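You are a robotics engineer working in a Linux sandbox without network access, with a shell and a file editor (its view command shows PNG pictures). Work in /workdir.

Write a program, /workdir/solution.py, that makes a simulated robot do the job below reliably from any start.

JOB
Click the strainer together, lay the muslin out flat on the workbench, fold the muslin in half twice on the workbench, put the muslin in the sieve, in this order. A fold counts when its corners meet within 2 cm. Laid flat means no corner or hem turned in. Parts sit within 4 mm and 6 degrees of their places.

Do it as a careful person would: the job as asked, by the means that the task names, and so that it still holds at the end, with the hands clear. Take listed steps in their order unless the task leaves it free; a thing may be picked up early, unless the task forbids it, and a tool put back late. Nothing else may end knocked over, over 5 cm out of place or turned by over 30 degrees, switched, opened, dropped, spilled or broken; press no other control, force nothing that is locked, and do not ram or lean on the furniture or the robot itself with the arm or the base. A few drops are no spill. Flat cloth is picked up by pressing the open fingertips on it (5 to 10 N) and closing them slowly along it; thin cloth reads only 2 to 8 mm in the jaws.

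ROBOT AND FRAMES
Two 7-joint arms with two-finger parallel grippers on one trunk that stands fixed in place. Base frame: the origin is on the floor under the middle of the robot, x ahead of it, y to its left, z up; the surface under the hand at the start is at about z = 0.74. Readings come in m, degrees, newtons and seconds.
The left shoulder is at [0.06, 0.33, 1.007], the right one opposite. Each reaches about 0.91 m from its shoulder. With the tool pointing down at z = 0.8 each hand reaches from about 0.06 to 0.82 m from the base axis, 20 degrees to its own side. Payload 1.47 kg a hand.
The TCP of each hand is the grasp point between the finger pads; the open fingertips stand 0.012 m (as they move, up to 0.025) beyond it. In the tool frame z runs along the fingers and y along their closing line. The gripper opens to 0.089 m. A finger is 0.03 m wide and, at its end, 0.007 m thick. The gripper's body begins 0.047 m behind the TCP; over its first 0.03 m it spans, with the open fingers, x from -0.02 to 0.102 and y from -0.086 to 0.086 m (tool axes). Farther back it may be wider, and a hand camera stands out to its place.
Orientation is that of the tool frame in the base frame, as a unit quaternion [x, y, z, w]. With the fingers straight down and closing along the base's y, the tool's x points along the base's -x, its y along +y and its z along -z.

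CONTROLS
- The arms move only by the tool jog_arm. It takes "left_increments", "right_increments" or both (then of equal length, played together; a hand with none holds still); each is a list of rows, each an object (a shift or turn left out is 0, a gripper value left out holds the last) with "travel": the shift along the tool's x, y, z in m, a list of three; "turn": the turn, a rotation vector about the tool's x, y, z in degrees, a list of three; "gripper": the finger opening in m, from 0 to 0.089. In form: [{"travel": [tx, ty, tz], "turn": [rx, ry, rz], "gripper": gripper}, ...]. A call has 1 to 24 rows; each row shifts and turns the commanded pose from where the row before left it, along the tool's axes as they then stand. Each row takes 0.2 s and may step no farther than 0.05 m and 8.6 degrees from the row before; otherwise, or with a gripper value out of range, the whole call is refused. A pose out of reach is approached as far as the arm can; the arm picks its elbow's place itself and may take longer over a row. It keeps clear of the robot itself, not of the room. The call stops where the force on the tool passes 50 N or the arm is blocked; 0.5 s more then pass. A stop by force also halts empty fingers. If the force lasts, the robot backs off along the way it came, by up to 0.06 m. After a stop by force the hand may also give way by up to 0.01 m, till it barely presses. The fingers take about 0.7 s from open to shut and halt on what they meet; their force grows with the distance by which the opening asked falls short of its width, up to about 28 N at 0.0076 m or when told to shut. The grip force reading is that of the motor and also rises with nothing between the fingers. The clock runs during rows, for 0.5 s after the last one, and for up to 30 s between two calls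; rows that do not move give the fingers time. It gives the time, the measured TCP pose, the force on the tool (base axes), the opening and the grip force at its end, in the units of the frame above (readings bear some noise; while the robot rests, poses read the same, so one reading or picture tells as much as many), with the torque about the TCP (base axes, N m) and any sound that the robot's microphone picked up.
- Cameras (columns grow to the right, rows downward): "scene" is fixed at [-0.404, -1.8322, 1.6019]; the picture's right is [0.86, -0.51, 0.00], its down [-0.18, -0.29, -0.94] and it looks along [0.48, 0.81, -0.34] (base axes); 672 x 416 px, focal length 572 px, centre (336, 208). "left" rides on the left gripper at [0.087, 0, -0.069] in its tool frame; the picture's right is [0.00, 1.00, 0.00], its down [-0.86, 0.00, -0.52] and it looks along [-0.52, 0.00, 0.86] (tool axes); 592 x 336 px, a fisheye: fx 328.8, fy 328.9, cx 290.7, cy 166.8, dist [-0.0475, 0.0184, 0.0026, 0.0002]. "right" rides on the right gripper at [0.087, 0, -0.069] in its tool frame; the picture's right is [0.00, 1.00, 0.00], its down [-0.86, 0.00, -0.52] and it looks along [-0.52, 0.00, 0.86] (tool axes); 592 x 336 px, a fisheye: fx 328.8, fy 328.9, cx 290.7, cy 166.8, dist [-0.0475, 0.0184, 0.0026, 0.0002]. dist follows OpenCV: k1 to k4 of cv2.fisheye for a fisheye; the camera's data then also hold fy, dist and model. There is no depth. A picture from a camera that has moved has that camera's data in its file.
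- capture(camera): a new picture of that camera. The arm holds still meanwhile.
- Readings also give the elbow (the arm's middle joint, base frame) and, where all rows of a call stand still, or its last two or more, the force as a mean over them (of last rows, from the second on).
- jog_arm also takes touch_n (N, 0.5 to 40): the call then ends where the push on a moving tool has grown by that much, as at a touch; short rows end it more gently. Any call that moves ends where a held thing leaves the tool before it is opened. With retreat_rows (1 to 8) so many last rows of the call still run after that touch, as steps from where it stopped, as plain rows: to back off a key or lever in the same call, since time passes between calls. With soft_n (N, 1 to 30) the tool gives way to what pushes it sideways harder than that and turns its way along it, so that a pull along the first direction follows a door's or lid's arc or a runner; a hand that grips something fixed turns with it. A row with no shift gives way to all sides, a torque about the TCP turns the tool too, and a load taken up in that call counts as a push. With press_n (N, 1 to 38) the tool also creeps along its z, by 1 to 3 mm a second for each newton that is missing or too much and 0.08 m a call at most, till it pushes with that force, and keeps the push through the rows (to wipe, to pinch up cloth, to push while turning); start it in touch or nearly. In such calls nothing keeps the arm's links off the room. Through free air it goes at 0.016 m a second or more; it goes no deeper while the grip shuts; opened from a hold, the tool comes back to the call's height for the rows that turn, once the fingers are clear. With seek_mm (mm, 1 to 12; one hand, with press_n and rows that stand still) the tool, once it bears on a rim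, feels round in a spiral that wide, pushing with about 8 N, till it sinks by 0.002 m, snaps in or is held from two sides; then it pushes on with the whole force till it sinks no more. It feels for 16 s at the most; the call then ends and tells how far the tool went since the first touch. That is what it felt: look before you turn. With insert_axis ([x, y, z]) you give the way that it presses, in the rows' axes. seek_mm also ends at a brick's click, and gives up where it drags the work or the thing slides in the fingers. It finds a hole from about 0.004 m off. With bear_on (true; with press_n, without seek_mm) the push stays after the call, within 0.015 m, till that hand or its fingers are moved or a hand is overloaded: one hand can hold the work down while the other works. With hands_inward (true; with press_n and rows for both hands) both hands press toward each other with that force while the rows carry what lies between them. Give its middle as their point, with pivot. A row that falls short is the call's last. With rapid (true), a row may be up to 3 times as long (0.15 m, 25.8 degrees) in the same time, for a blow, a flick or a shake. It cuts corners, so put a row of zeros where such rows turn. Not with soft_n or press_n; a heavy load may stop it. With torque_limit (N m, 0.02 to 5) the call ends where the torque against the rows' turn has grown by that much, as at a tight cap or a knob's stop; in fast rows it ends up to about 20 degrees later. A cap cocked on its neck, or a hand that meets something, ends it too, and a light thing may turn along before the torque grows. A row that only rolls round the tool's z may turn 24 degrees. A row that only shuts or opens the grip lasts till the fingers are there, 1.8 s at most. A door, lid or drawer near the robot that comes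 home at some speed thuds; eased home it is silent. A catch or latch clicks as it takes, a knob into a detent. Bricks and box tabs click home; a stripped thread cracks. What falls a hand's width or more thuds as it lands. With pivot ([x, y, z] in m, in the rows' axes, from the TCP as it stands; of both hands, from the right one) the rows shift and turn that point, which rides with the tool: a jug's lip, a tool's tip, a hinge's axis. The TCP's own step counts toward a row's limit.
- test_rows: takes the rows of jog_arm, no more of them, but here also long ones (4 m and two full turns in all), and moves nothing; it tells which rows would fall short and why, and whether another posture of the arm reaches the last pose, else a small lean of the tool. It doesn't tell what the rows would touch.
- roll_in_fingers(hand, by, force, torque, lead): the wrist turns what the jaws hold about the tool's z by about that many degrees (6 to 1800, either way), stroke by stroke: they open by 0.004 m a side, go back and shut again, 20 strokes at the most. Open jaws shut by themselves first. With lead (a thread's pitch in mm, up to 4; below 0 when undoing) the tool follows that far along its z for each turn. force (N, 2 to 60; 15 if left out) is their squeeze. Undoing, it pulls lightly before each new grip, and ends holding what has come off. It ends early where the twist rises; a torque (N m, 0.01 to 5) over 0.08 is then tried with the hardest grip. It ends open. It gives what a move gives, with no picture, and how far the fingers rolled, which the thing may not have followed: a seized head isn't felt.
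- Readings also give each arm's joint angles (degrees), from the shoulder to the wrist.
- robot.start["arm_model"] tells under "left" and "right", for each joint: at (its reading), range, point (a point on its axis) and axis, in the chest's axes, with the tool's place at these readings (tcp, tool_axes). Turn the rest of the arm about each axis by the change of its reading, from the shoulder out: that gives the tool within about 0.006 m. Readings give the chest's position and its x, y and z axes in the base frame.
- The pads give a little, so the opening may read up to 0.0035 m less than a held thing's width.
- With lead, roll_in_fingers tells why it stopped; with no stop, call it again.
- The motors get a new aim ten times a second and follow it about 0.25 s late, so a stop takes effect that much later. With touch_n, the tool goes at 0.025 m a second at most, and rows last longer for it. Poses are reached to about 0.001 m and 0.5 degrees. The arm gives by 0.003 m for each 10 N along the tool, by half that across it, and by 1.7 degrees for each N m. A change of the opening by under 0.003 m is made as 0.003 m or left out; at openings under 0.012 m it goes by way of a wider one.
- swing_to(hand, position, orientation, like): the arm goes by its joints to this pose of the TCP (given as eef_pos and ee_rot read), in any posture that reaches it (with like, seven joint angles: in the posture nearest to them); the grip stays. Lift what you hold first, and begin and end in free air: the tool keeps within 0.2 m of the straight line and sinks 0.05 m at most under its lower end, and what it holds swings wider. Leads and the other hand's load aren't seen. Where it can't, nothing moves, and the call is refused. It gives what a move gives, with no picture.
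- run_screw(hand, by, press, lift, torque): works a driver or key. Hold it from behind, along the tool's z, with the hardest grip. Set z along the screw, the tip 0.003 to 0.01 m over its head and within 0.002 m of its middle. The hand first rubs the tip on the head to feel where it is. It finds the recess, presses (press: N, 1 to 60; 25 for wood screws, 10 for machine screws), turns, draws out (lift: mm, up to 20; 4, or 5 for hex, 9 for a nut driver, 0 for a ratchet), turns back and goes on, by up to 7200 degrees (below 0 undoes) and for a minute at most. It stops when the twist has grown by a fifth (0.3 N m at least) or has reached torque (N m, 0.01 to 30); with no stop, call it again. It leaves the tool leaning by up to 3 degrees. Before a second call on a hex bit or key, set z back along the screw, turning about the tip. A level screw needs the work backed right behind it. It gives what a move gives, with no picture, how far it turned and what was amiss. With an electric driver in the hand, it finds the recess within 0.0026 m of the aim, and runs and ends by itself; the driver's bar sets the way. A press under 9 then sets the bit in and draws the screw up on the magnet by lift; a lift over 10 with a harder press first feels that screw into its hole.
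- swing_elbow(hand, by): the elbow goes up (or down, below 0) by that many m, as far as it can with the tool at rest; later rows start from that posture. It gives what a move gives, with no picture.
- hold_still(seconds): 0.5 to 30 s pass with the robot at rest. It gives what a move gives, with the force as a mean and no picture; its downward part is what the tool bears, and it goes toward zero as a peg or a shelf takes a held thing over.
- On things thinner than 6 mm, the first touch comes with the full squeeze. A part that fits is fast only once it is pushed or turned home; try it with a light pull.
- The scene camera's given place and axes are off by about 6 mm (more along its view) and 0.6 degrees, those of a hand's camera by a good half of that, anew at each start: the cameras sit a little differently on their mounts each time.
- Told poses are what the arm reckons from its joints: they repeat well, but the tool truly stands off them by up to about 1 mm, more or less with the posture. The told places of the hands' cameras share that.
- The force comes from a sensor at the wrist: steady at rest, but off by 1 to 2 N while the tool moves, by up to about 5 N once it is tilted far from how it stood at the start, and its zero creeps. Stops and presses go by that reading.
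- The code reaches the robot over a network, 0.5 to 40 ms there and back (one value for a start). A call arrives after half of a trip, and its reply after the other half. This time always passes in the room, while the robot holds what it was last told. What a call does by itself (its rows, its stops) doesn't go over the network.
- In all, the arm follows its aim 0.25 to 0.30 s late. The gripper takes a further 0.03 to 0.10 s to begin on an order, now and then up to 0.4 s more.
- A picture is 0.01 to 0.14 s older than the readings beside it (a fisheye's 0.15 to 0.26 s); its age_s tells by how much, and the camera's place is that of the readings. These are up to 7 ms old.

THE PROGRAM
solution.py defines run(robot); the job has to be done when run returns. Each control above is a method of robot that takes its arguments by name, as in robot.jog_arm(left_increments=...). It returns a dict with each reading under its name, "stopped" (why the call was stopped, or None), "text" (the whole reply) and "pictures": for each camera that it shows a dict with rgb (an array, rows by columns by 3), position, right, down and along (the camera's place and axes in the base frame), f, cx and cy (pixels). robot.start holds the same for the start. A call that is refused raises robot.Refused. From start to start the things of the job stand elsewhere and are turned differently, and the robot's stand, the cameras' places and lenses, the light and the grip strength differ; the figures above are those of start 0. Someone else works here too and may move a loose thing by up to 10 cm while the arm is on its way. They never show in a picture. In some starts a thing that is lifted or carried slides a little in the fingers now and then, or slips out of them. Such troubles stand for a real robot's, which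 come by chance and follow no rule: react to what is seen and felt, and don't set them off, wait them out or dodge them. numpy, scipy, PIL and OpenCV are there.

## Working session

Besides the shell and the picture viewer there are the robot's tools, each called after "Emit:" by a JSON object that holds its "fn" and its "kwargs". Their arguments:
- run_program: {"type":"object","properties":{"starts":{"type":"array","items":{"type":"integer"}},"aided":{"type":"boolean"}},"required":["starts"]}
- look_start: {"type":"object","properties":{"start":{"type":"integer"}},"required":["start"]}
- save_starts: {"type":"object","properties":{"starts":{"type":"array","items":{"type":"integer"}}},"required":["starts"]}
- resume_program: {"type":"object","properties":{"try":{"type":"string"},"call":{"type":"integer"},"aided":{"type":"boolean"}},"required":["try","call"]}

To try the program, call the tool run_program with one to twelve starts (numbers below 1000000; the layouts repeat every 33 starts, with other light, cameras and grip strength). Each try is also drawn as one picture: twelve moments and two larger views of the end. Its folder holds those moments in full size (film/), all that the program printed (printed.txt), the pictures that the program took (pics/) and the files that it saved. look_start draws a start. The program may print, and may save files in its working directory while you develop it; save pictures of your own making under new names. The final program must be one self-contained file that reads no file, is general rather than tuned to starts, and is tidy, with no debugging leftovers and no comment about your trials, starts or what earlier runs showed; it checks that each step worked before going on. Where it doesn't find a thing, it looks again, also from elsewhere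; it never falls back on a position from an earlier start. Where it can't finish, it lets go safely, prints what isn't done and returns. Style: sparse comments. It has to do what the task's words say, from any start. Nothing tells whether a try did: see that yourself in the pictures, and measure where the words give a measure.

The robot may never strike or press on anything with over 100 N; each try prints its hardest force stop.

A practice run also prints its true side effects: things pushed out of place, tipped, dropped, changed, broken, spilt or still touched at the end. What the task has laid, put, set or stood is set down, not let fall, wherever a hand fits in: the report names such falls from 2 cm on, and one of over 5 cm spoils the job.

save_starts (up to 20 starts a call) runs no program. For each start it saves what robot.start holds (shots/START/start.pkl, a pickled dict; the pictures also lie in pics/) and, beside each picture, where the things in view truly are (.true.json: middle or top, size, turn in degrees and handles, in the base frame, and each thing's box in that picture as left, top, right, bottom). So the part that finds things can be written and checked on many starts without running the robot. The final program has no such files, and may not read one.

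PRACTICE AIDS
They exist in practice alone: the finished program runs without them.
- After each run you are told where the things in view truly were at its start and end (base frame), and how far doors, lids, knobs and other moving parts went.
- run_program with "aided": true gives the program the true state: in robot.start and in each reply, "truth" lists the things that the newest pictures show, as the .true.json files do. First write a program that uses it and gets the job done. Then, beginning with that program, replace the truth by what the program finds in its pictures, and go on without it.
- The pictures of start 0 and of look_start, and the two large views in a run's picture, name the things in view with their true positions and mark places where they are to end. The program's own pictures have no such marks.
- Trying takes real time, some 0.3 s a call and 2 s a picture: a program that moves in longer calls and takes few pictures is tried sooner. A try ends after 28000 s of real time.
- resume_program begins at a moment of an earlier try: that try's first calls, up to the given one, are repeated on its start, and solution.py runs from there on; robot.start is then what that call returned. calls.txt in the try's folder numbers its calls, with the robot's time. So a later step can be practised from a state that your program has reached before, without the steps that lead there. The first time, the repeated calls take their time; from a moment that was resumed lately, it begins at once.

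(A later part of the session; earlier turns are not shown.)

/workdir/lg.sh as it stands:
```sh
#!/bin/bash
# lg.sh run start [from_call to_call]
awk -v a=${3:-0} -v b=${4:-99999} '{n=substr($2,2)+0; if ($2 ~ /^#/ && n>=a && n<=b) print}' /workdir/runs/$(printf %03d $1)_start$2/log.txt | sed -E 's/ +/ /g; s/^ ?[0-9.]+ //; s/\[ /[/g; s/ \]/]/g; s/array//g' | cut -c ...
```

Emit:
{"fn": "run_program", "kwargs": {"starts": [1042,1108,1141,1240,1273,1125,1224,1257,1230,1234,1245,1250], "aided": true}}

```text
start 1042: the program ran to its end; ended at 883 s after 513 calls; force stops 0; side effects: none; picture: runs/093_start1042/film.png
truly, at the start (base frame, m): catch basin middle [0.48, -0.321, 0.758], turned -89.0 degrees; mesh tray middle [0.645, 0.272, 0.773], turned -98.0 degrees; drain plug middle [0.361, 0.417, 0.757], turned -50.0 degrees; stand leg middle [0.444, 0.417, 0.79], turned -126.0 degrees; stand leg middle [0.453, 0.331, 0.79], turned 116.0 degrees; stand leg middle [0.442, 0.167, 0.781], turned -161.0 degrees; stand leg middle [0.4, 0.255, 0.79], turned -88.0 degrees; muslin middle [0.711, -0.337, 0.761], its own corners [[0.803, -0.274, 0.741], [0.767, -0.387, 0.741], [0.716, -0.485, 0.761], [0.59, -0.268, 0.756]], 33% lying open; workbench top [0.73, 0.25, 0.74], turned -90.0 degrees; sieve top [0.645, 0.272, 0.767], turned -98.0 degrees; strainer board middle [0.562, 0.322, 0.751], turned -93.0 degrees
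truly, at the end (base frame, m): catch basin middle [0.478, -0.374, 0.758], turned -90.0 degrees; mesh tray middle [0.479, -0.374, 0.84], turned -90.0 degrees; drain plug middle [0.478, -0.374, 0.763], turned -107.0 degrees; stand leg middle [0.559, -0.291, 0.787], turned -172.0 degrees; stand leg middle [0.395, -0.292, 0.787], turned 86.0 degrees; stand leg middle [0.396, -0.456, 0.787], turned 168.0 degrees; stand leg middle [0.56, -0.455, 0.787], turned -119.0 degrees; muslin middle [0.483, -0.372, 0.837], its own corners [[0.398, -0.305, 0.835], [0.41, -0.294, 0.835], [0.411, -0.293, 0.836], [0.401, -0.299, 0.836]], 27% lying open; workbench top [0.73, 0.25, 0.74], turned -90.0 degrees; sieve top [0.479, -0.374, 0.835], turned -90.0 degrees; strainer board middle [0.562, 0.322, 0.751], turned -93.0 degrees

start 1108: the program ran to its end; ended at 920 s after 541 calls; force stops 0; side effects: none; picture: runs/093_start1108/film.png
truly, at the start (base frame, m): catch basin middle [0.48, -0.321, 0.758], turned -89.0 degrees; mesh tray middle [0.645, 0.272, 0.773], turned -98.0 degrees; drain plug middle [0.361, 0.417, 0.757], turned -50.0 degrees; stand leg middle [0.444, 0.417, 0.79], turned -126.0 degrees; stand leg middle [0.453, 0.331, 0.79], turned 116.0 degrees; stand leg middle [0.442, 0.167, 0.781], turned -161.0 degrees; stand leg middle [0.4, 0.255, 0.79], turned -88.0 degrees; muslin middle [0.711, -0.337, 0.761], its own corners [[0.803, -0.274, 0.741], [0.767, -0.387, 0.741], [0.716, -0.485, 0.761], [0.59, -0.268, 0.756]], 33% lying open; workbench top [0.73, 0.25, 0.74], turned -90.0 degrees; sieve top [0.645, 0.272, 0.767], turned -98.0 degrees; strainer board middle [0.562, 0.322, 0.751], turned -93.0 degrees
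truly, at the end (base frame, m): catch basin middle [0.479, -0.374, 0.758], turned -90.0 degrees; mesh tray middle [0.48, -0.374, 0.84], turned -90.0 degrees; stand leg middle [0.561, -0.291, 0.787], turned -174.0 degrees; stand leg middle [0.397, -0.292, 0.787], turned 86.0 degrees; stand leg middle [0.398, -0.456, 0.787], turned 169.0 degrees; stand leg middle [0.562, -0.455, 0.787], turned -117.0 degrees; muslin middle [0.482, -0.376, 0.837], its own corners [[0.407, -0.298, 0.835], [0.41, -0.297, 0.836], [0.401, -0.301, 0.836], [0.401, -0.305, 0.837]], 27% lying open; sieve top [0.48, -0.374, 0.835], turned -90.0 degrees; strainer board middle [0.562, 0.322, 0.751], turned -93.0 degrees

start 1141: the program ran to its end; ended at 1012 s after 584 calls; force stops 0; side effects: none; picture: runs/093_start1141/film.png
truly, at the start (base frame, m): catch basin middle [0.48, -0.321, 0.758], turned -89.0 degrees; mesh tray middle [0.645, 0.272, 0.773], turned -98.0 degrees; drain plug middle [0.361, 0.417, 0.757], turned -50.0 degrees; stand leg middle [0.444, 0.417, 0.79], turned -126.0 degrees; stand leg middle [0.453, 0.331, 0.79], turned 116.0 degrees; stand leg middle [0.442, 0.167, 0.781], turned -161.0 degrees; stand leg middle [0.4, 0.255, 0.79], turned -88.0 degrees; muslin middle [0.711, -0.337, 0.761], its own corners [[0.803, -0.274, 0.741], [0.767, -0.387, 0.741], [0.716, -0.485, 0.761], [0.59, -0.268, 0.756]], 33% lying open; workbench top [0.73, 0.25, 0.74], turned -90.0 degrees; sieve top [0.645, 0.272, 0.767], turned -98.0 degrees; strainer board middle [0.562, 0.322, 0.751], turned -93.0 degrees
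truly, at the end (base frame, m): catch basin middle [0.479, -0.374, 0.758], turned -90.0 degrees; mesh tray middle [0.48, -0.374, 0.84], turned -90.0 degrees; stand leg middle [0.561, -0.292, 0.787], turned -145.0 degrees; stand leg middle [0.397, -0.293, 0.787], turned 86.0 degrees; stand leg middle [0.397, -0.457, 0.787], turned 170.0 degrees; muslin middle [0.487, -0.374, 0.837], its own corners [[0.4, -0.306, 0.835], [0.413, -0.297, 0.835], [0.413, -0.294, 0.836], [0.402, -0.302, 0.835]], 28% lying open; workbench top [0.73, 0.25, 0.74], turned -90.0 degrees; sieve top [0.48, -0.374, 0.835], turned -90.0 degrees; strainer board middle [0.562, 0.322, 0.751], turned -93.0 degrees
trying again: the leg did not click in

start 1240: the program ran to its end; ended at 952 s after 572 calls; force stops 0; side effects: none; picture: runs/093_start1240/film.png
truly, at the start (base frame, m): catch basin middle [0.48, -0.321, 0.758], turned -89.0 degrees; mesh tray middle [0.645, 0.272, 0.773], turned -98.0 degrees; drain plug middle [0.361, 0.417, 0.757], turned -50.0 degrees; stand leg middle [0.444, 0.417, 0.79], turned -126.0 degrees; stand leg middle [0.453, 0.331, 0.79], turned 116.0 degrees; stand leg middle [0.442, 0.167, 0.781], turned -161.0 degrees; stand leg middle [0.4, 0.255, 0.79], turned -88.0 degrees; muslin middle [0.711, -0.337, 0.761], its own corners [[0.803, -0.274, 0.741], [0.767, -0.387, 0.741], [0.716, -0.485, 0.761], [0.59, -0.268, 0.756]], 33% lying open; workbench top [0.73, 0.25, 0.74], turned -90.0 degrees; sieve top [0.645, 0.272, 0.767], turned -98.0 degrees; strainer board middle [0.562, 0.322, 0.751], turned -93.0 degrees
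truly, at the end (base frame, m): catch basin middle [0.478, -0.372, 0.758], turned -90.0 degrees; mesh tray middle [0.479, -0.373, 0.84], turned -180.0 degrees; stand leg middle [0.56, -0.29, 0.787], turned -174.0 degrees; stand leg middle [0.396, -0.29, 0.787], turned 87.0 degrees; muslin middle [0.484, -0.375, 0.837], its own corners [[0.4, -0.303, 0.836], [0.412, -0.301, 0.835], [0.411, -0.294, 0.836], [0.403, -0.298, 0.836]], 27% lying open; workbench top [0.73, 0.25, 0.74], turned -90.0 degrees; sieve top [0.479, -0.373, 0.835], turned -90.0 degrees; strainer board middle [0.562, 0.323, 0.751], turned -92.0 degrees
trying again: the tray is not in the fingers

start 1273: the program ran to its end; ended at 977 s after 580 calls; force stops 0; side effects: none; picture: runs/093_start1273/film.png
truly, at the start (base frame, m): catch basin middle [0.48, -0.321, 0.758], turned -89.0 degrees; mesh tray middle [0.645, 0.272, 0.773], turned -98.0 degrees; drain plug middle [0.361, 0.417, 0.757], turned -50.0 degrees; stand leg middle [0.444, 0.417, 0.79], turned -126.0 degrees; stand leg middle [0.453, 0.331, 0.79], turned 116.0 degrees; stand leg middle [0.442, 0.167, 0.781], turned -161.0 degrees; stand leg middle [0.4, 0.255, 0.79], turned -88.0 degrees; muslin middle [0.711, -0.337, 0.761], its own corners [[0.803, -0.274, 0.741], [0.767, -0.387, 0.741], [0.716, -0.485, 0.761], [0.59, -0.268, 0.756]], 33% lying open; workbench top [0.73, 0.25, 0.74], turned -90.0 degrees; sieve top [0.645, 0.272, 0.767], turned -98.0 degrees; strainer board middle [0.562, 0.322, 0.751], turned -93.0 degrees; strainer leaflet middle [0.899, -0.042, 0.873], turned -90.0 degrees
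truly, at the end (base frame, m): catch basin middle [0.478, -0.374, 0.758], turned -90.0 degrees; mesh tray middle [0.479, -0.374, 0.84], turned -90.0 degrees; stand leg middle [0.56, -0.292, 0.787], turned -171.0 degrees; stand leg middle [0.396, -0.293, 0.787], turned 86.0 degrees; muslin middle [0.485, -0.377, 0.837], its own corners [[0.398, -0.308, 0.835], [0.408, -0.309, 0.838], [0.406, -0.299, 0.835], [0.41, -0.297, 0.836]], 26% lying open; workbench top [0.73, 0.25, 0.74], turned -90.0 degrees; sieve top [0.479, -0.374, 0.835], turned -90.0 degrees; strainer board middle [0.562, 0.322, 0.751], turned -93.0 degrees
trying again: the wall of the basin is not in the fingers

start 1125: the program ran to its end; ended at 1098 s after 663 calls; force stops 0; side effects: none; picture: runs/093_start1125/film.png
truly, at the start (base frame, m): catch basin middle [0.479, -0.273, 0.758], turned -87.0 degrees; mesh tray middle [0.651, 0.402, 0.773], turned 78.0 degrees; drain plug middle [0.355, 0.357, 0.757], turned -61.0 degrees; stand leg middle [0.456, 0.464, 0.79], turned 0.0 degrees; stand leg middle [0.359, 0.22, 0.781], turned 165.0 degrees; stand leg middle [0.51, 0.236, 0.79], turned 153.0 degrees; stand leg middle [0.356, 0.44, 0.751], turned -93.0 degrees; muslin middle [0.71, -0.287, 0.761], its own corners [[0.803, -0.225, 0.741], [0.767, -0.337, 0.741], [0.716, -0.436, 0.758], [0.587, -0.213, 0.766]], 34% lying open; workbench top [0.73, 0.3, 0.74], turned -90.0 degrees; sieve top [0.651, 0.402, 0.767], turned 78.0 degrees; strainer board middle [0.576, 0.352, 0.751], turned -94.0 degrees
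truly, at the end (base frame, m): catch basin middle [0.432, -0.359, 0.758], turned -90.0 degrees; mesh tray middle [0.431, -0.36, 0.84], turned 0.0 degrees; stand leg middle [0.349, -0.278, 0.787], turned -44.0 degrees; stand leg middle [0.514, -0.441, 0.787], turned 151.0 degrees; stand leg middle [0.35, -0.442, 0.787], turned 108.0 degrees; muslin middle [0.707, -0.296, 0.758], its own corners [[0.805, -0.223, 0.741], [0.767, -0.337, 0.741], [0.71, -0.444, 0.761], [0.565, -0.253, 0.743]], 33% lying open; sieve top [0.431, -0.36, 0.835], turned -90.0 degrees; strainer board middle [0.576, 0.352, 0.751], turned -94.0 degrees
EXC AssertionError()

start 1224: the program ran to its end; ended at 1160 s after 720 calls; force stops 0; side effects: none; picture: runs/093_start1224/film.png
truly, at the start (base frame, m): catch basin middle [0.479, -0.273, 0.758], turned -87.0 degrees; mesh tray middle [0.651, 0.402, 0.773], turned 78.0 degrees; drain plug middle [0.355, 0.357, 0.757], turned -61.0 degrees; stand leg middle [0.456, 0.464, 0.79], turned 0.0 degrees; stand leg middle [0.359, 0.22, 0.781], turned 165.0 degrees; stand leg middle [0.51, 0.236, 0.79], turned 153.0 degrees; stand leg middle [0.356, 0.44, 0.751], turned -93.0 degrees; muslin middle [0.71, -0.287, 0.761], its own corners [[0.803, -0.225, 0.741], [0.767, -0.337, 0.741], [0.716, -0.436, 0.758], [0.587, -0.213, 0.766]], 34% lying open; workbench top [0.73, 0.3, 0.74], turned -90.0 degrees; sieve top [0.651, 0.402, 0.767], turned 78.0 degrees; strainer board middle [0.576, 0.352, 0.751], turned -94.0 degrees
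truly, at the end (base frame, m): catch basin middle [0.433, -0.36, 0.758], turned -90.0 degrees; mesh tray middle [0.433, -0.361, 0.84], turned 0.0 degrees; muslin middle [0.708, -0.298, 0.758], its own corners [[0.805, -0.223, 0.741], [0.767, -0.337, 0.741], [0.721, -0.449, 0.76], [0.561, -0.243, 0.743]], 35% lying open; workbench top [0.73, 0.3, 0.74], turned -90.0 degrees; sieve top [0.433, -0.361, 0.835], turned -90.0 degrees; strainer board middle [0.576, 0.352, 0.751], turned -94.0 degrees
trying again: stopped in row 14 (left hand): the held thing left the tool; the commanded pose is now the measured one
EXC AssertionError()

start 1257: the program ran to its end; ended at 870 s after 505 calls; force stops 0; side effects: none; picture: runs/093_start1257/film.png
truly, at the start (base frame, m): catch basin middle [0.479, -0.273, 0.758], turned -87.0 degrees; mesh tray middle [0.652, 0.402, 0.773], turned 78.0 degrees; drain plug middle [0.355, 0.357, 0.757], turned -61.0 degrees; stand leg middle [0.457, 0.464, 0.79], turned 0.0 degrees; stand leg middle [0.359, 0.22, 0.781], turned 165.0 degrees; stand leg middle [0.51, 0.236, 0.79], turned 153.0 degrees; stand leg middle [0.357, 0.439, 0.751], turned -93.0 degrees; muslin middle [0.71, -0.287, 0.761], its own corners [[0.803, -0.225, 0.741], [0.767, -0.337, 0.741], [0.716, -0.437, 0.758], [0.587, -0.214, 0.766]], 34% lying open; workbench top [0.73, 0.3, 0.74], turned -90.0 degrees; sieve top [0.652, 0.402, 0.767], turned 78.0 degrees; strainer board middle [0.576, 0.352, 0.751], turned -94.0 degrees
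truly, at the end (base frame, m): catch basin middle [0.479, -0.322, 0.758], turned -90.0 degrees; mesh tray middle [0.48, -0.322, 0.84], turned 0.0 degrees; stand leg middle [0.397, -0.24, 0.787], turned -45.0 degrees; stand leg middle [0.561, -0.24, 0.787], turned 70.0 degrees; muslin middle [0.487, -0.32, 0.837], its own corners [[0.399, -0.254, 0.836], [0.413, -0.244, 0.835], [0.41, -0.239, 0.836], [0.404, -0.246, 0.836]], 27% lying open; workbench top [0.73, 0.3, 0.74], turned -90.0 degrees; sieve top [0.48, -0.322, 0.835], turned -90.0 degrees; strainer board middle [0.576, 0.352, 0.751], turned -94.0 degrees

start 1230: the program ran to its end; ended at 803 s after 465 calls; force stops 0; side effects: none; picture: runs/093_start1230/film.png
truly, at the start (base frame, m): catch basin middle [0.369, -0.296, 0.758], turned -91.0 degrees; mesh tray middle [0.507, 0.458, 0.769], turned -100.0 degrees; drain plug middle [0.298, 0.296, 0.766], turned -138.0 degrees; stand leg middle [0.399, 0.246, 0.79], turned 129.0 degrees; stand leg middle [0.388, 0.289, 0.79], turned 115.0 degrees; stand leg middle [0.324, 0.494, 0.781], turned -28.0 degrees; stand leg middle [0.471, 0.292, 0.79], turned -114.0 degrees; muslin middle [0.611, -0.287, 0.76], its own corners [[0.703, -0.225, 0.741], [0.667, -0.337, 0.741], [0.614, -0.439, 0.756], [0.481, -0.223, 0.746]], 34% lying open; workbench top [0.63, 0.3, 0.74], turned -90.0 degrees; sieve top [0.507, 0.458, 0.764], turned -100.0 degrees; strainer board middle [0.455, 0.355, 0.751], turned -90.0 degrees
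truly, at the end (base frame, m): catch basin middle [0.479, -0.324, 0.758], turned -90.0 degrees; mesh tray middle [0.48, -0.324, 0.84], turned -180.0 degrees; stand leg middle [0.561, -0.241, 0.787], turned -88.0 degrees; stand leg middle [0.397, -0.242, 0.787], turned -159.0 degrees; muslin middle [0.488, -0.326, 0.837], its own corners [[0.405, -0.258, 0.837], [0.414, -0.252, 0.835], [0.412, -0.247, 0.836], [0.409, -0.252, 0.837]], 26% lying open; workbench top [0.63, 0.3, 0.74], turned -90.0 degrees; sieve top [0.48, -0.324, 0.835], turned -90.0 degrees; strainer board middle [0.455, 0.355, 0.751], turned -90.0 degrees

start 1234: the program ran to its end; ended at 898 s after 540 calls; force stops 0; side effects: none; picture: runs/093_start1234/film.png
truly, at the start (base frame, m): catch basin middle [0.426, -0.24, 0.758], turned -86.0 degrees; mesh tray middle [0.599, 0.33, 0.773], turned 100.0 degrees; drain plug middle [0.408, 0.446, 0.766], turned -178.0 degrees; stand leg middle [0.304, 0.232, 0.781], turned -139.0 degrees; stand leg middle [0.326, 0.191, 0.751], turned 169.0 degrees; stand leg middle [0.378, 0.392, 0.79], turned -119.0 degrees; stand leg middle [0.32, 0.284, 0.781], turned 14.0 degrees; muslin middle [0.661, -0.287, 0.761], its own corners [[0.753, -0.225, 0.741], [0.717, -0.337, 0.741], [0.664, -0.436, 0.761], [0.536, -0.217, 0.753]], 33% lying open; workbench top [0.68, 0.3, 0.74], turned -90.0 degrees; sieve top [0.599, 0.33, 0.767], turned 100.0 degrees; strainer board middle [0.535, 0.351, 0.751], turned -91.0 degrees
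truly, at the end (base frame, m): catch basin middle [0.479, -0.323, 0.758], turned -90.0 degrees; mesh tray middle [0.48, -0.322, 0.84], turned 90.0 degrees; stand leg middle [0.561, -0.241, 0.787], turned 12.0 degrees; stand leg middle [0.397, -0.241, 0.787], turned -178.0 degrees; muslin middle [0.484, -0.323, 0.837], its own corners [[0.404, -0.252, 0.836], [0.411, -0.247, 0.835], [0.407, -0.244, 0.836], [0.409, -0.245, 0.837]], 27% lying open; workbench top [0.68, 0.3, 0.74], turned -90.0 degrees; sieve top [0.48, -0.322, 0.835], turned -90.0 degrees; strainer board middle [0.535, 0.351, 0.751], turned -91.0 degrees
trying again: the fingers met something over the tray

start 1245: the program ran to its end; ended at 811 s after 465 calls; force stops 0; side effects: none; picture: runs/093_start1245/film.png
truly, at the start (base frame, m): catch basin middle [0.42, -0.212, 0.758], turned -87.0 degrees; mesh tray middle [0.594, 0.471, 0.769], turned -18.0 degrees; drain plug middle [0.419, 0.272, 0.766], turned 58.0 degrees; stand leg middle [0.351, 0.318, 0.79], turned 83.0 degrees; stand leg middle [0.412, 0.48, 0.79], turned 151.0 degrees; stand leg middle [0.314, 0.453, 0.781], turned 63.0 degrees; stand leg middle [0.315, 0.28, 0.781], turned -123.0 degrees; muslin middle [0.661, -0.237, 0.76], its own corners [[0.753, -0.175, 0.741], [0.717, -0.287, 0.741], [0.665, -0.39, 0.752], [0.531, -0.17, 0.743]], 34% lying open; workbench top [0.68, 0.35, 0.74], turned -90.0 degrees; sieve top [0.593, 0.471, 0.764], turned -18.0 degrees; strainer board middle [0.521, 0.375, 0.751], turned -90.0 degrees
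truly, at the end (base frame, m): catch basin middle [0.477, -0.274, 0.758], turned -89.0 degrees; mesh tray middle [0.478, -0.273, 0.84], turned -89.0 degrees; stand leg middle [0.558, -0.191, 0.787], turned 108.0 degrees; stand leg middle [0.394, -0.193, 0.787], turned 4.0 degrees; stand leg middle [0.396, -0.357, 0.787], turned -168.0 degrees; muslin middle [0.48, -0.275, 0.837], its own corners [[0.396, -0.206, 0.838], [0.402, -0.202, 0.835], [0.4, -0.199, 0.836], [0.4, -0.203, 0.838]], 27% lying open; workbench top [0.68, 0.35, 0.74], turned -90.0 degrees; sieve top [0.478, -0.273, 0.835], turned -89.0 degrees; strainer board middle [0.521, 0.375, 0.751], turned -90.0 degrees

start 1250: the program ran to its end; ended at 862 s after 498 calls; force stops 0; side effects: none; picture: runs/093_start1250/film.png
truly, at the start (base frame, m): catch basin middle [0.38, -0.236, 0.758], turned -92.0 degrees; mesh tray middle [0.536, 0.462, 0.769], turned 104.0 degrees; drain plug middle [0.281, 0.359, 0.756], turned -101.0 degrees; stand leg middle [0.597, 0.32, 0.79], turned 98.0 degrees; stand leg middle [0.27, 0.268, 0.751], turned 99.0 degrees; stand leg middle [0.357, 0.304, 0.79], turned 36.0 degrees; stand leg middle [0.352, 0.366, 0.79], turned 85.0 degrees; muslin middle [0.612, -0.287, 0.759], its own corners [[0.703, -0.224, 0.741], [0.667, -0.337, 0.741], [0.617, -0.439, 0.751], [0.492, -0.204, 0.756]], 34% lying open; workbench top [0.63, 0.3, 0.74], turned -90.0 degrees; sieve top [0.536, 0.461, 0.764], turned 104.0 degrees; strainer board middle [0.48, 0.379, 0.751], turned -78.0 degrees
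truly, at the end (base frame, m): catch basin middle [0.48, -0.324, 0.758], turned -90.0 degrees; mesh tray middle [0.48, -0.323, 0.84], turned 0.0 degrees; stand leg middle [0.397, -0.243, 0.787], turned 53.0 degrees; stand leg middle [0.561, -0.241, 0.787], turned 148.0 degrees; stand leg middle [0.398, -0.407, 0.787], turned -23.0 degrees; muslin middle [0.488, -0.326, 0.838], its own corners [[0.401, -0.261, 0.837], [0.414, -0.251, 0.835], [0.411, -0.248, 0.836], [0.407, -0.255, 0.838]], 27% lying open; workbench top [0.63, 0.3, 0.74], turned -90.0 degrees; sieve top [0.48, -0.323, 0.835], turned -90.0 degrees; strainer board middle [0.48, 0.379, 0.751], turned -78.0 degrees
```

```bash
cd /workdir; for s in 1125 1224 1257; do echo == $s; W=200 ./lg.sh 93 $s | grep -A12 -m1 ' corners ' | cut -c1-200;  W=200 ./lg.sh 93 $s | grep ' pull ' | tail -n +2 | cut -c1-150; done
```

```text
== 1125
#299 corners [([798, -220], -142, 0.2), ([710, -444], 125, 0.07), ([568, -252], -24, 0.06), ([780, -360], 102, 0.12), ([584, -350], 2, 0.34), ([604, -396], 43, 0.38)]
#299 hem [0.639 -0.348 0.74] 0.239 36 0.69 0.091
#299 hem [0.683 -0.236 0.74] 0.232 -82 0.67 0.098
#299 hem [0.754 -0.332 0.74] 0.241 159 0.75 0.089
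#299 pull right [0.5753 -0.2595 0.7662] (([0.9199, 11.9647, -0.]), 175.60331039386978) [0.4701 0.14 0.74] 0.06 [0.06 0.21 0.48 0.6 0.64]
#300 . l [0.4203 0.3284 1.07] [0 -23 0 122 0 80 0] F [0.4, -0.3, 0.0] g 0.0889 0.2 
#300 . r [0.5759 -0.2603 0.9269] [3 21 5 95 1 76 12] F [-0.3, 0.1, 0.2] g 0.0 20.8 
#301 . r [0.5752 -0.2585 0.8071] [3 30 4 103 0 60 12] F [0.2, 0.1, 0.1] g 0.0 21.0 
#302 . r [0.5747 -0.2597 0.779] [3 32 4 103 0 56 11] F [0.0, 0.0, 0.2] g 0.0 20.6 {'touch_n': 4}
#303 . r [0.5755 -0.2596 0.7739] [3 33 4 103 0 56 11] F [0.0, 0.0, 0.1] g 0.0 21.1 {'touch_n': 1.5}
#304 . r [0.5399 -0.0533 0.7667] [20 39 9 96 1 56 32] F [-0.4, -2.2, 3.9] g 0.0 21.0 {'press_n': 5}
#305 . r [0.471 0.1398 0.7668] [38 50 12 76 0 62 50] F [0.3, -1.5, 4.1] g 0.0 20.7 {'press_n': 5}
#306 . r [0.4705 0.1392 0.8255] [37 45 12 75 1 68 50] F [-0.2, 0.0, 0.1] g 0.0 20.9 
#344 pull right [0.5773 -0.2594 0.7662] (([1.1258, 11.9471, -0.]), 174.61670569724973) [0.4701 0.14 0.74] 0.09 [0.09 0.23 0.51 0.65 0.65]
#389 pull right [0.5773 -0.2598 0.7662] (([0.3192, 11.9958, -0.]), 178.47595025599674) [0.4701 0.14 0.74] 0.07 [0.07 0.22 0.49 0.64 0.69]
#434 pull right [0.5773 -0.2599 0.7662] (([0.2354, 11.9977, -0.]), 178.8761699830889) [0.4701 0.14 0.74] 0.06 [0.06 0.2 0.48 0.66 0.67]
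#480 pull right [0.5773 -0.2595 0.7662] (([0.9112, 11.9654, -0.]), 175.64498325968276) [0.4701 0.14 0.74] 0.05 [0.05 0.2 0.47 0.69 0.72]
#525 pull right [0.5773 -0.2599 0.7662] (([0.204 , 11.9983, -0.]), 179.02585254713404) [0.4701 0.14 0.74] 0.06 [0.06 0.2 0.48 0.65 0.65]
#570 pull right [0.5773 -0.2598 0.7662] (([0.4137, 11.9929, -0.]), 178.02414343888276) [0.4701 0.14 0.74] 0.08 [0.08 0.22 0.49 0.68 0.71]
#616 pull right [0.5773 -0.2595 0.7662] (([0.976 , 11.9602, -0.]), 175.33465084631473) [0.4701 0.14 0.74] 0.09 [0.09 0.23 0.51 0.63 0.65]
== 1224
#356 corners [([796, -212], -133, 0.2), ([724, -446], 135, 0.06), ([562, -244], -25, 0.07), ([782, -362], 101, 0.14), ([606, -396], 24, 0.31), ([810, -320], 171, 0.33)]
#356 hem [0.679 -0.228 0.74] 0.236 -82 0.65 0.094
#356 hem [0.76 -0.329 0.74] 0.245 163 0.73 0.085
#356 pull right [0.5713 -0.2515 0.7662] (([0.9477, 11.9625, -0.]), 175.47055333473114) [0.4695 0.14 0.74] 0.08 [0.08 0.23 0.51 0.72 0.82]
#357 . l [0.4216 0.3305 1.0677] [14 -23 -12 123 -4 80 4] F [0.0, 0.7, 0.1] g 0.0888 0.0 
#357 . r [0.5714 -0.2522 0.9265] [4 20 4 96 1 76 12] F [0.4, -0.5, 0.1] g 0.0 22.9 
#358 . r [0.5715 -0.2511 0.8061] [2 29 6 103 -1 59 13] F [0.7, -0.9, 0.4] g 0.0 22.8 
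#359 . r [0.5705 -0.2517 0.7801] [2 32 6 104 -1 56 13] F [0.9, -0.5, 0.4] g 0.0 22.6 {'touch_n': 4}
#360 . r [0.5717 -0.2517 0.7745] [2 33 6 104 -1 56 13] F [0.3, -0.5, 0.7] g 0.0 23.0 {'touch_n': 1.5}
#361 . r [0.5337 -0.0426 0.7669] [20 39 11 96 0 56 34] F [0.4, -3.0, 5.3] g 0.0 22.5 {'press_n': 5}
#362 . r [0.4708 0.139 0.7669] [37 51 13 76 -1 62 51] F [0.4, -2.9, 4.1] g 0.0 22.4 {'press_n': 5}
#363 . r [0.4709 0.1388 0.8257] [37 46 13 74 0 68 51] F [0.7, -0.6, -0.2] g 0.0 22.4 
#364 . l [0.4209 0.3296 1.0675] [14 -24 -11 123 -4 80 4] F [0.1, 0.1, 0.1] g 0.0888 0.1 
#401 pull right [0.5713 -0.2515 0.7662] (([0.9349, 11.9635, -0.]), 175.53165464779167) [0.4695 0.14 0.74] 0.08 [0.08 0.23 0.51 0.73 0.91]
#446 pull right [0.5713 -0.2515 0.7662] (([0.8875, 11.9671, -0.]), 175.75877468173752) [0.4695 0.14 0.74] 0.07 [0.07 0.22 0.5 0.7 0.85]
#492 pull right [0.5713 -0.2515 0.7662] (([0.887 , 11.9672, -0.]), 175.76078367292098) [0.4695 0.14 0.74] 0.09 [0.09 0.23 0.53 0.68 0.81]
#537 pull right [0.5713 -0.2515 0.7662] (([0.9197, 11.9647, -0.]), 175.60463232511492) [0.4695 0.14 0.74] 0.08 [0.08 0.23 0.51 0.69 0.87]
#582 pull right [0.5693 -0.2516 0.7662] (([0.76 , 11.9759, -0.]), 176.36903113979477) [0.4695 0.14 0.74] 0.09 [0.09 0.24 0.52 0.71 0.87]
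#628 pull right [0.5713 -0.2515 0.7662] (([0.9057, 11.9658, -0.]), 175.67129585770923) [0.4695 0.14 0.74] 0.08 [0.08 0.24 0.52 0.7 0.87]
#673 pull right [0.5713 -0.2515 0.7662] (([0.9281, 11.9641, -0.]), 175.56417969791073) [0.4695 0.14 0.74] 0.07 [0.07 0.23 0.5 0.72 0.85]
== 1257
#299 corners [([798, -216], -140, 0.17), ([706, -442], 126, 0.07), ([560, -206], -36, 0.06), ([782, -360], 104, 0.11), ([602, -400], 41, 0.34), ([808, -314], 173, 0.35)]
#299 hem [0.679 -0.211 0.74] 0.238 -92 0.62 0.092
#299 hem [0.752 -0.329 0.74] 0.244 158 0.72 0.086
#299 pull right [0.5653 -0.2185 0.7662] (([-0.8316, 11.9712, 0.]), -176.02632577705137) [0.4705 0.14 0.74] 0.06 [0.06 0.24 0.7 0.78 0.83]
#300 . l [0.4205 0.3295 1.069] [0 -23 1 123 0 80 0] F [0.2, -0.2, 0.2] g 0.0889 0.1 
#300 . r [0.5659 -0.218 0.9271] [5 21 7 95 0 76 9] F [-0.1, -0.4, -0.1] g 0.0 19.4 
#301 . r [0.5655 -0.2187 0.8058] [4 30 9 103 -3 60 10] F [0.2, -0.3, 0.1] g 0.0 19.2 
#302 . r [0.5643 -0.2187 0.7803] [4 32 9 104 -3 57 10] F [0.0, -0.3, 0.0] g 0.0 19.3 {'touch_n': 4}
#303 . r [0.5658 -0.2183 0.7678] [4 34 8 104 -3 55 10] F [0.2, -0.2, 0.8] g 0.0 19.9 {'touch_n': 1.5}
#304 . r [0.5199 -0.0111 0.7677] [22 40 13 94 -3 57 31] F [0.0, -1.8, 4.9] g 0.0 19.5 {'press_n': 5}
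#305 . r [0.4697 0.1388 0.7675] [37 51 14 75 -3 63 44] F [0.1, -1.5, 4.9] g 0.0 19.7 {'press_n': 5}
#306 . r [0.4682 0.1388 0.8237] [36 46 15 73 -2 70 45] F [-0.1, -0.4, -0.4] g 0.0 18.8 
#307 . l [0.4205 0.3296 1.0691] [0 -23 1 123 0 80 0] F [0.1, -0.2, 0.3] g 0.0889 0.1 
```

```bash
cd /workdir && grep -c 'strainer moved' runs/093_*/log.txt | tr '\n' ' '; W=130 ./lg.sh 93 1125 306 344 | grep -v ' \. l ' | cut -c1-130
```

```text
runs/093_start1042/log.txt:0 runs/093_start1108/log.txt:0 runs/093_start1125/log.txt:8 runs/093_start1141/log.txt:0 runs/093_start1224/log.txt:8 runs/093_start1230/log.txt:0 runs/093_start1234/log.txt:0 runs/093_start1240/log.txt:0 runs/093_start1245/log.txt:0 runs/093_start1250/log.txt:0 runs/093_start1257/log.txt:0 runs/093_start1273/log.txt:0 #306 . r [0.4705 0.1392 0.8255] [37 45 12 75 1 68 50] F [-0.2, 0.0, 0.1] g 0.0 20.9 
#307 . r [0.4718 0.1388 0.9293] [38 41 12 65 1 82 52] F [-0.2, -0.1, 0.3] g 0.0 21.3 
#308 . r [0.5207 -0.1634 1.1319] [-4 -4 5 103 42 82 -96] F [0.3, 0.3, 0.2] g 0.0889 0.1 
#311 strainer moved
#313 . r [0.4293 -0.3602 1.0565] [-10 -21 5 123 2 78 -87] F [-0.3, 0.0, 0.2] g 0.0889 0.1 
#316 . r [0.4298 -0.3601 1.0565] [-40 -24 29 123 12 80 74] F [-0.3, -0.2, 0.1] g 0.0889 0.1 
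#318 CHECK tray [0.449 -0.328 0.84] err [-1. 0.1 0.] tilt 0/0 yaw 0.1 m 0.88
#319 . r [0.4709 -0.4352 0.9623] [-29 -8 14 127 2 62 -28] F [-0.5, 0.2, 0.2] g 0.0889 0.1 
#321 before drag [-0.5763 -0.6507 0.] 0.8354430379746836
#322 . r [0.4721 -0.4356 0.8982] [-28 -3 14 133 1 51 -28] F [-0.3, 0.2, 0.3] g 0.036 0.0 
#323 . r [0.4725 -0.4355 0.8711] [-28 -1 14 135 0 46 -27] F [-0.3, 0.0, 0.2] g 0.036 0.1 {'touch_n': 6}
#324 . r [0.4726 -0.4355 0.8711] [-28 -1 14 135 0 46 -27] F [-0.5, 0.3, 0.2] g 0.0049 26.6 
#325 . r [0.4314 -0.4705 0.8715] [-31 -6 10 140 2 45 -22] F [-0.7, 1.8, -0.1] g 0.0049 26.8 
#326 . r [0.4316 -0.4709 0.8724] [-31 -6 10 140 2 46 -22] F [-0.6, 0.1, 0.0] g 0.036 0.1 
#327 . r [0.4316 -0.4693 0.9518] [-34 -13 12 133 3 60 -24] F [-0.4, 0.0, -0.2] g 0.036 0.0 
#328 . r [0.4327 -0.3594 1.0562] [-15 -21 9 123 3 78 -88] F [-0.4, 0.1, -0.1] g 0.0889 0.0 
#331 . r [0.4328 -0.3601 1.056] [-46 -26 34 122 14 80 72] F [-0.2, 0.0, -0.3] g 0.0889 0.1 
#333 CHECK tray [0.431 -0.361 0.84] err [-1. -0.2 0.] tilt 0/0 yaw 0.2 m 1.00
#334 . r [0.4328 -0.3602 1.0561] [-46 -26 34 122 14 80 72] F [-0.3, 0.0, 0.1] g 0.0889 0.0 
#335 . r [0.5172 -0.1721 1.1283] [-18 -4 18 104 41 83 -89] F [0.4, 0.1, 0.0] g 0.0889 0.1 
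#336 . r [0.5211 -0.1641 1.1315] [-17 -4 18 103 43 83 -96] F [0.3, 0.2, -0.1] g 0.0889 0.0 
#339 CLOTH look [0.622 -0.283] [0.108 0.107] yaw -85.1 area 0.081 [17. 7. 27. 0.] [[805, -223, 741], [767, -337, 741], [710, -444,
#340 . r [0.521 -0.1639 1.1312] [-17 -4 18 103 43 83 -96] F [0.2, 0.1, -0.3] g 0.0889 0.0 
#341 . r [0.6222 -0.4467 1.1309] [-33 41 12 40 32 114 -103] F [0.3, 0.2, 0.0] g 0.0889 0.0 
#344 CLOTH look [0.701 -0.328] [0.233 0.232] yaw 10.5 area 0.325 [57. 17. 82. 24.] [[805, -223, 741], [767, -337, 741], [710, -444
#344 STATE None
#344 corners [([800, -222], -144, 0.1), ([710, -444], 124, 0.06), ([782, -360], 105, 0.11), ([570, -252], -25, 0.09), ([586, -348]
#344 hem [0.64 -0.348 0.74] 0.238 36 0.71 0.092
#344 hem [0.685 -0.237 0.74] 0.232 -83 0.61 0.098
#344 hem [0.755 -0.333 0.74] 0.24 158 0.65 0.09
#344 pull right [0.5773 -0.2594 0.7662] (([1.1258, 11.9471, -0.]), 174.61670569724973) [0.4701 0.14 0.74] 0.09 [0.09 0.23 0.51 0.6
```

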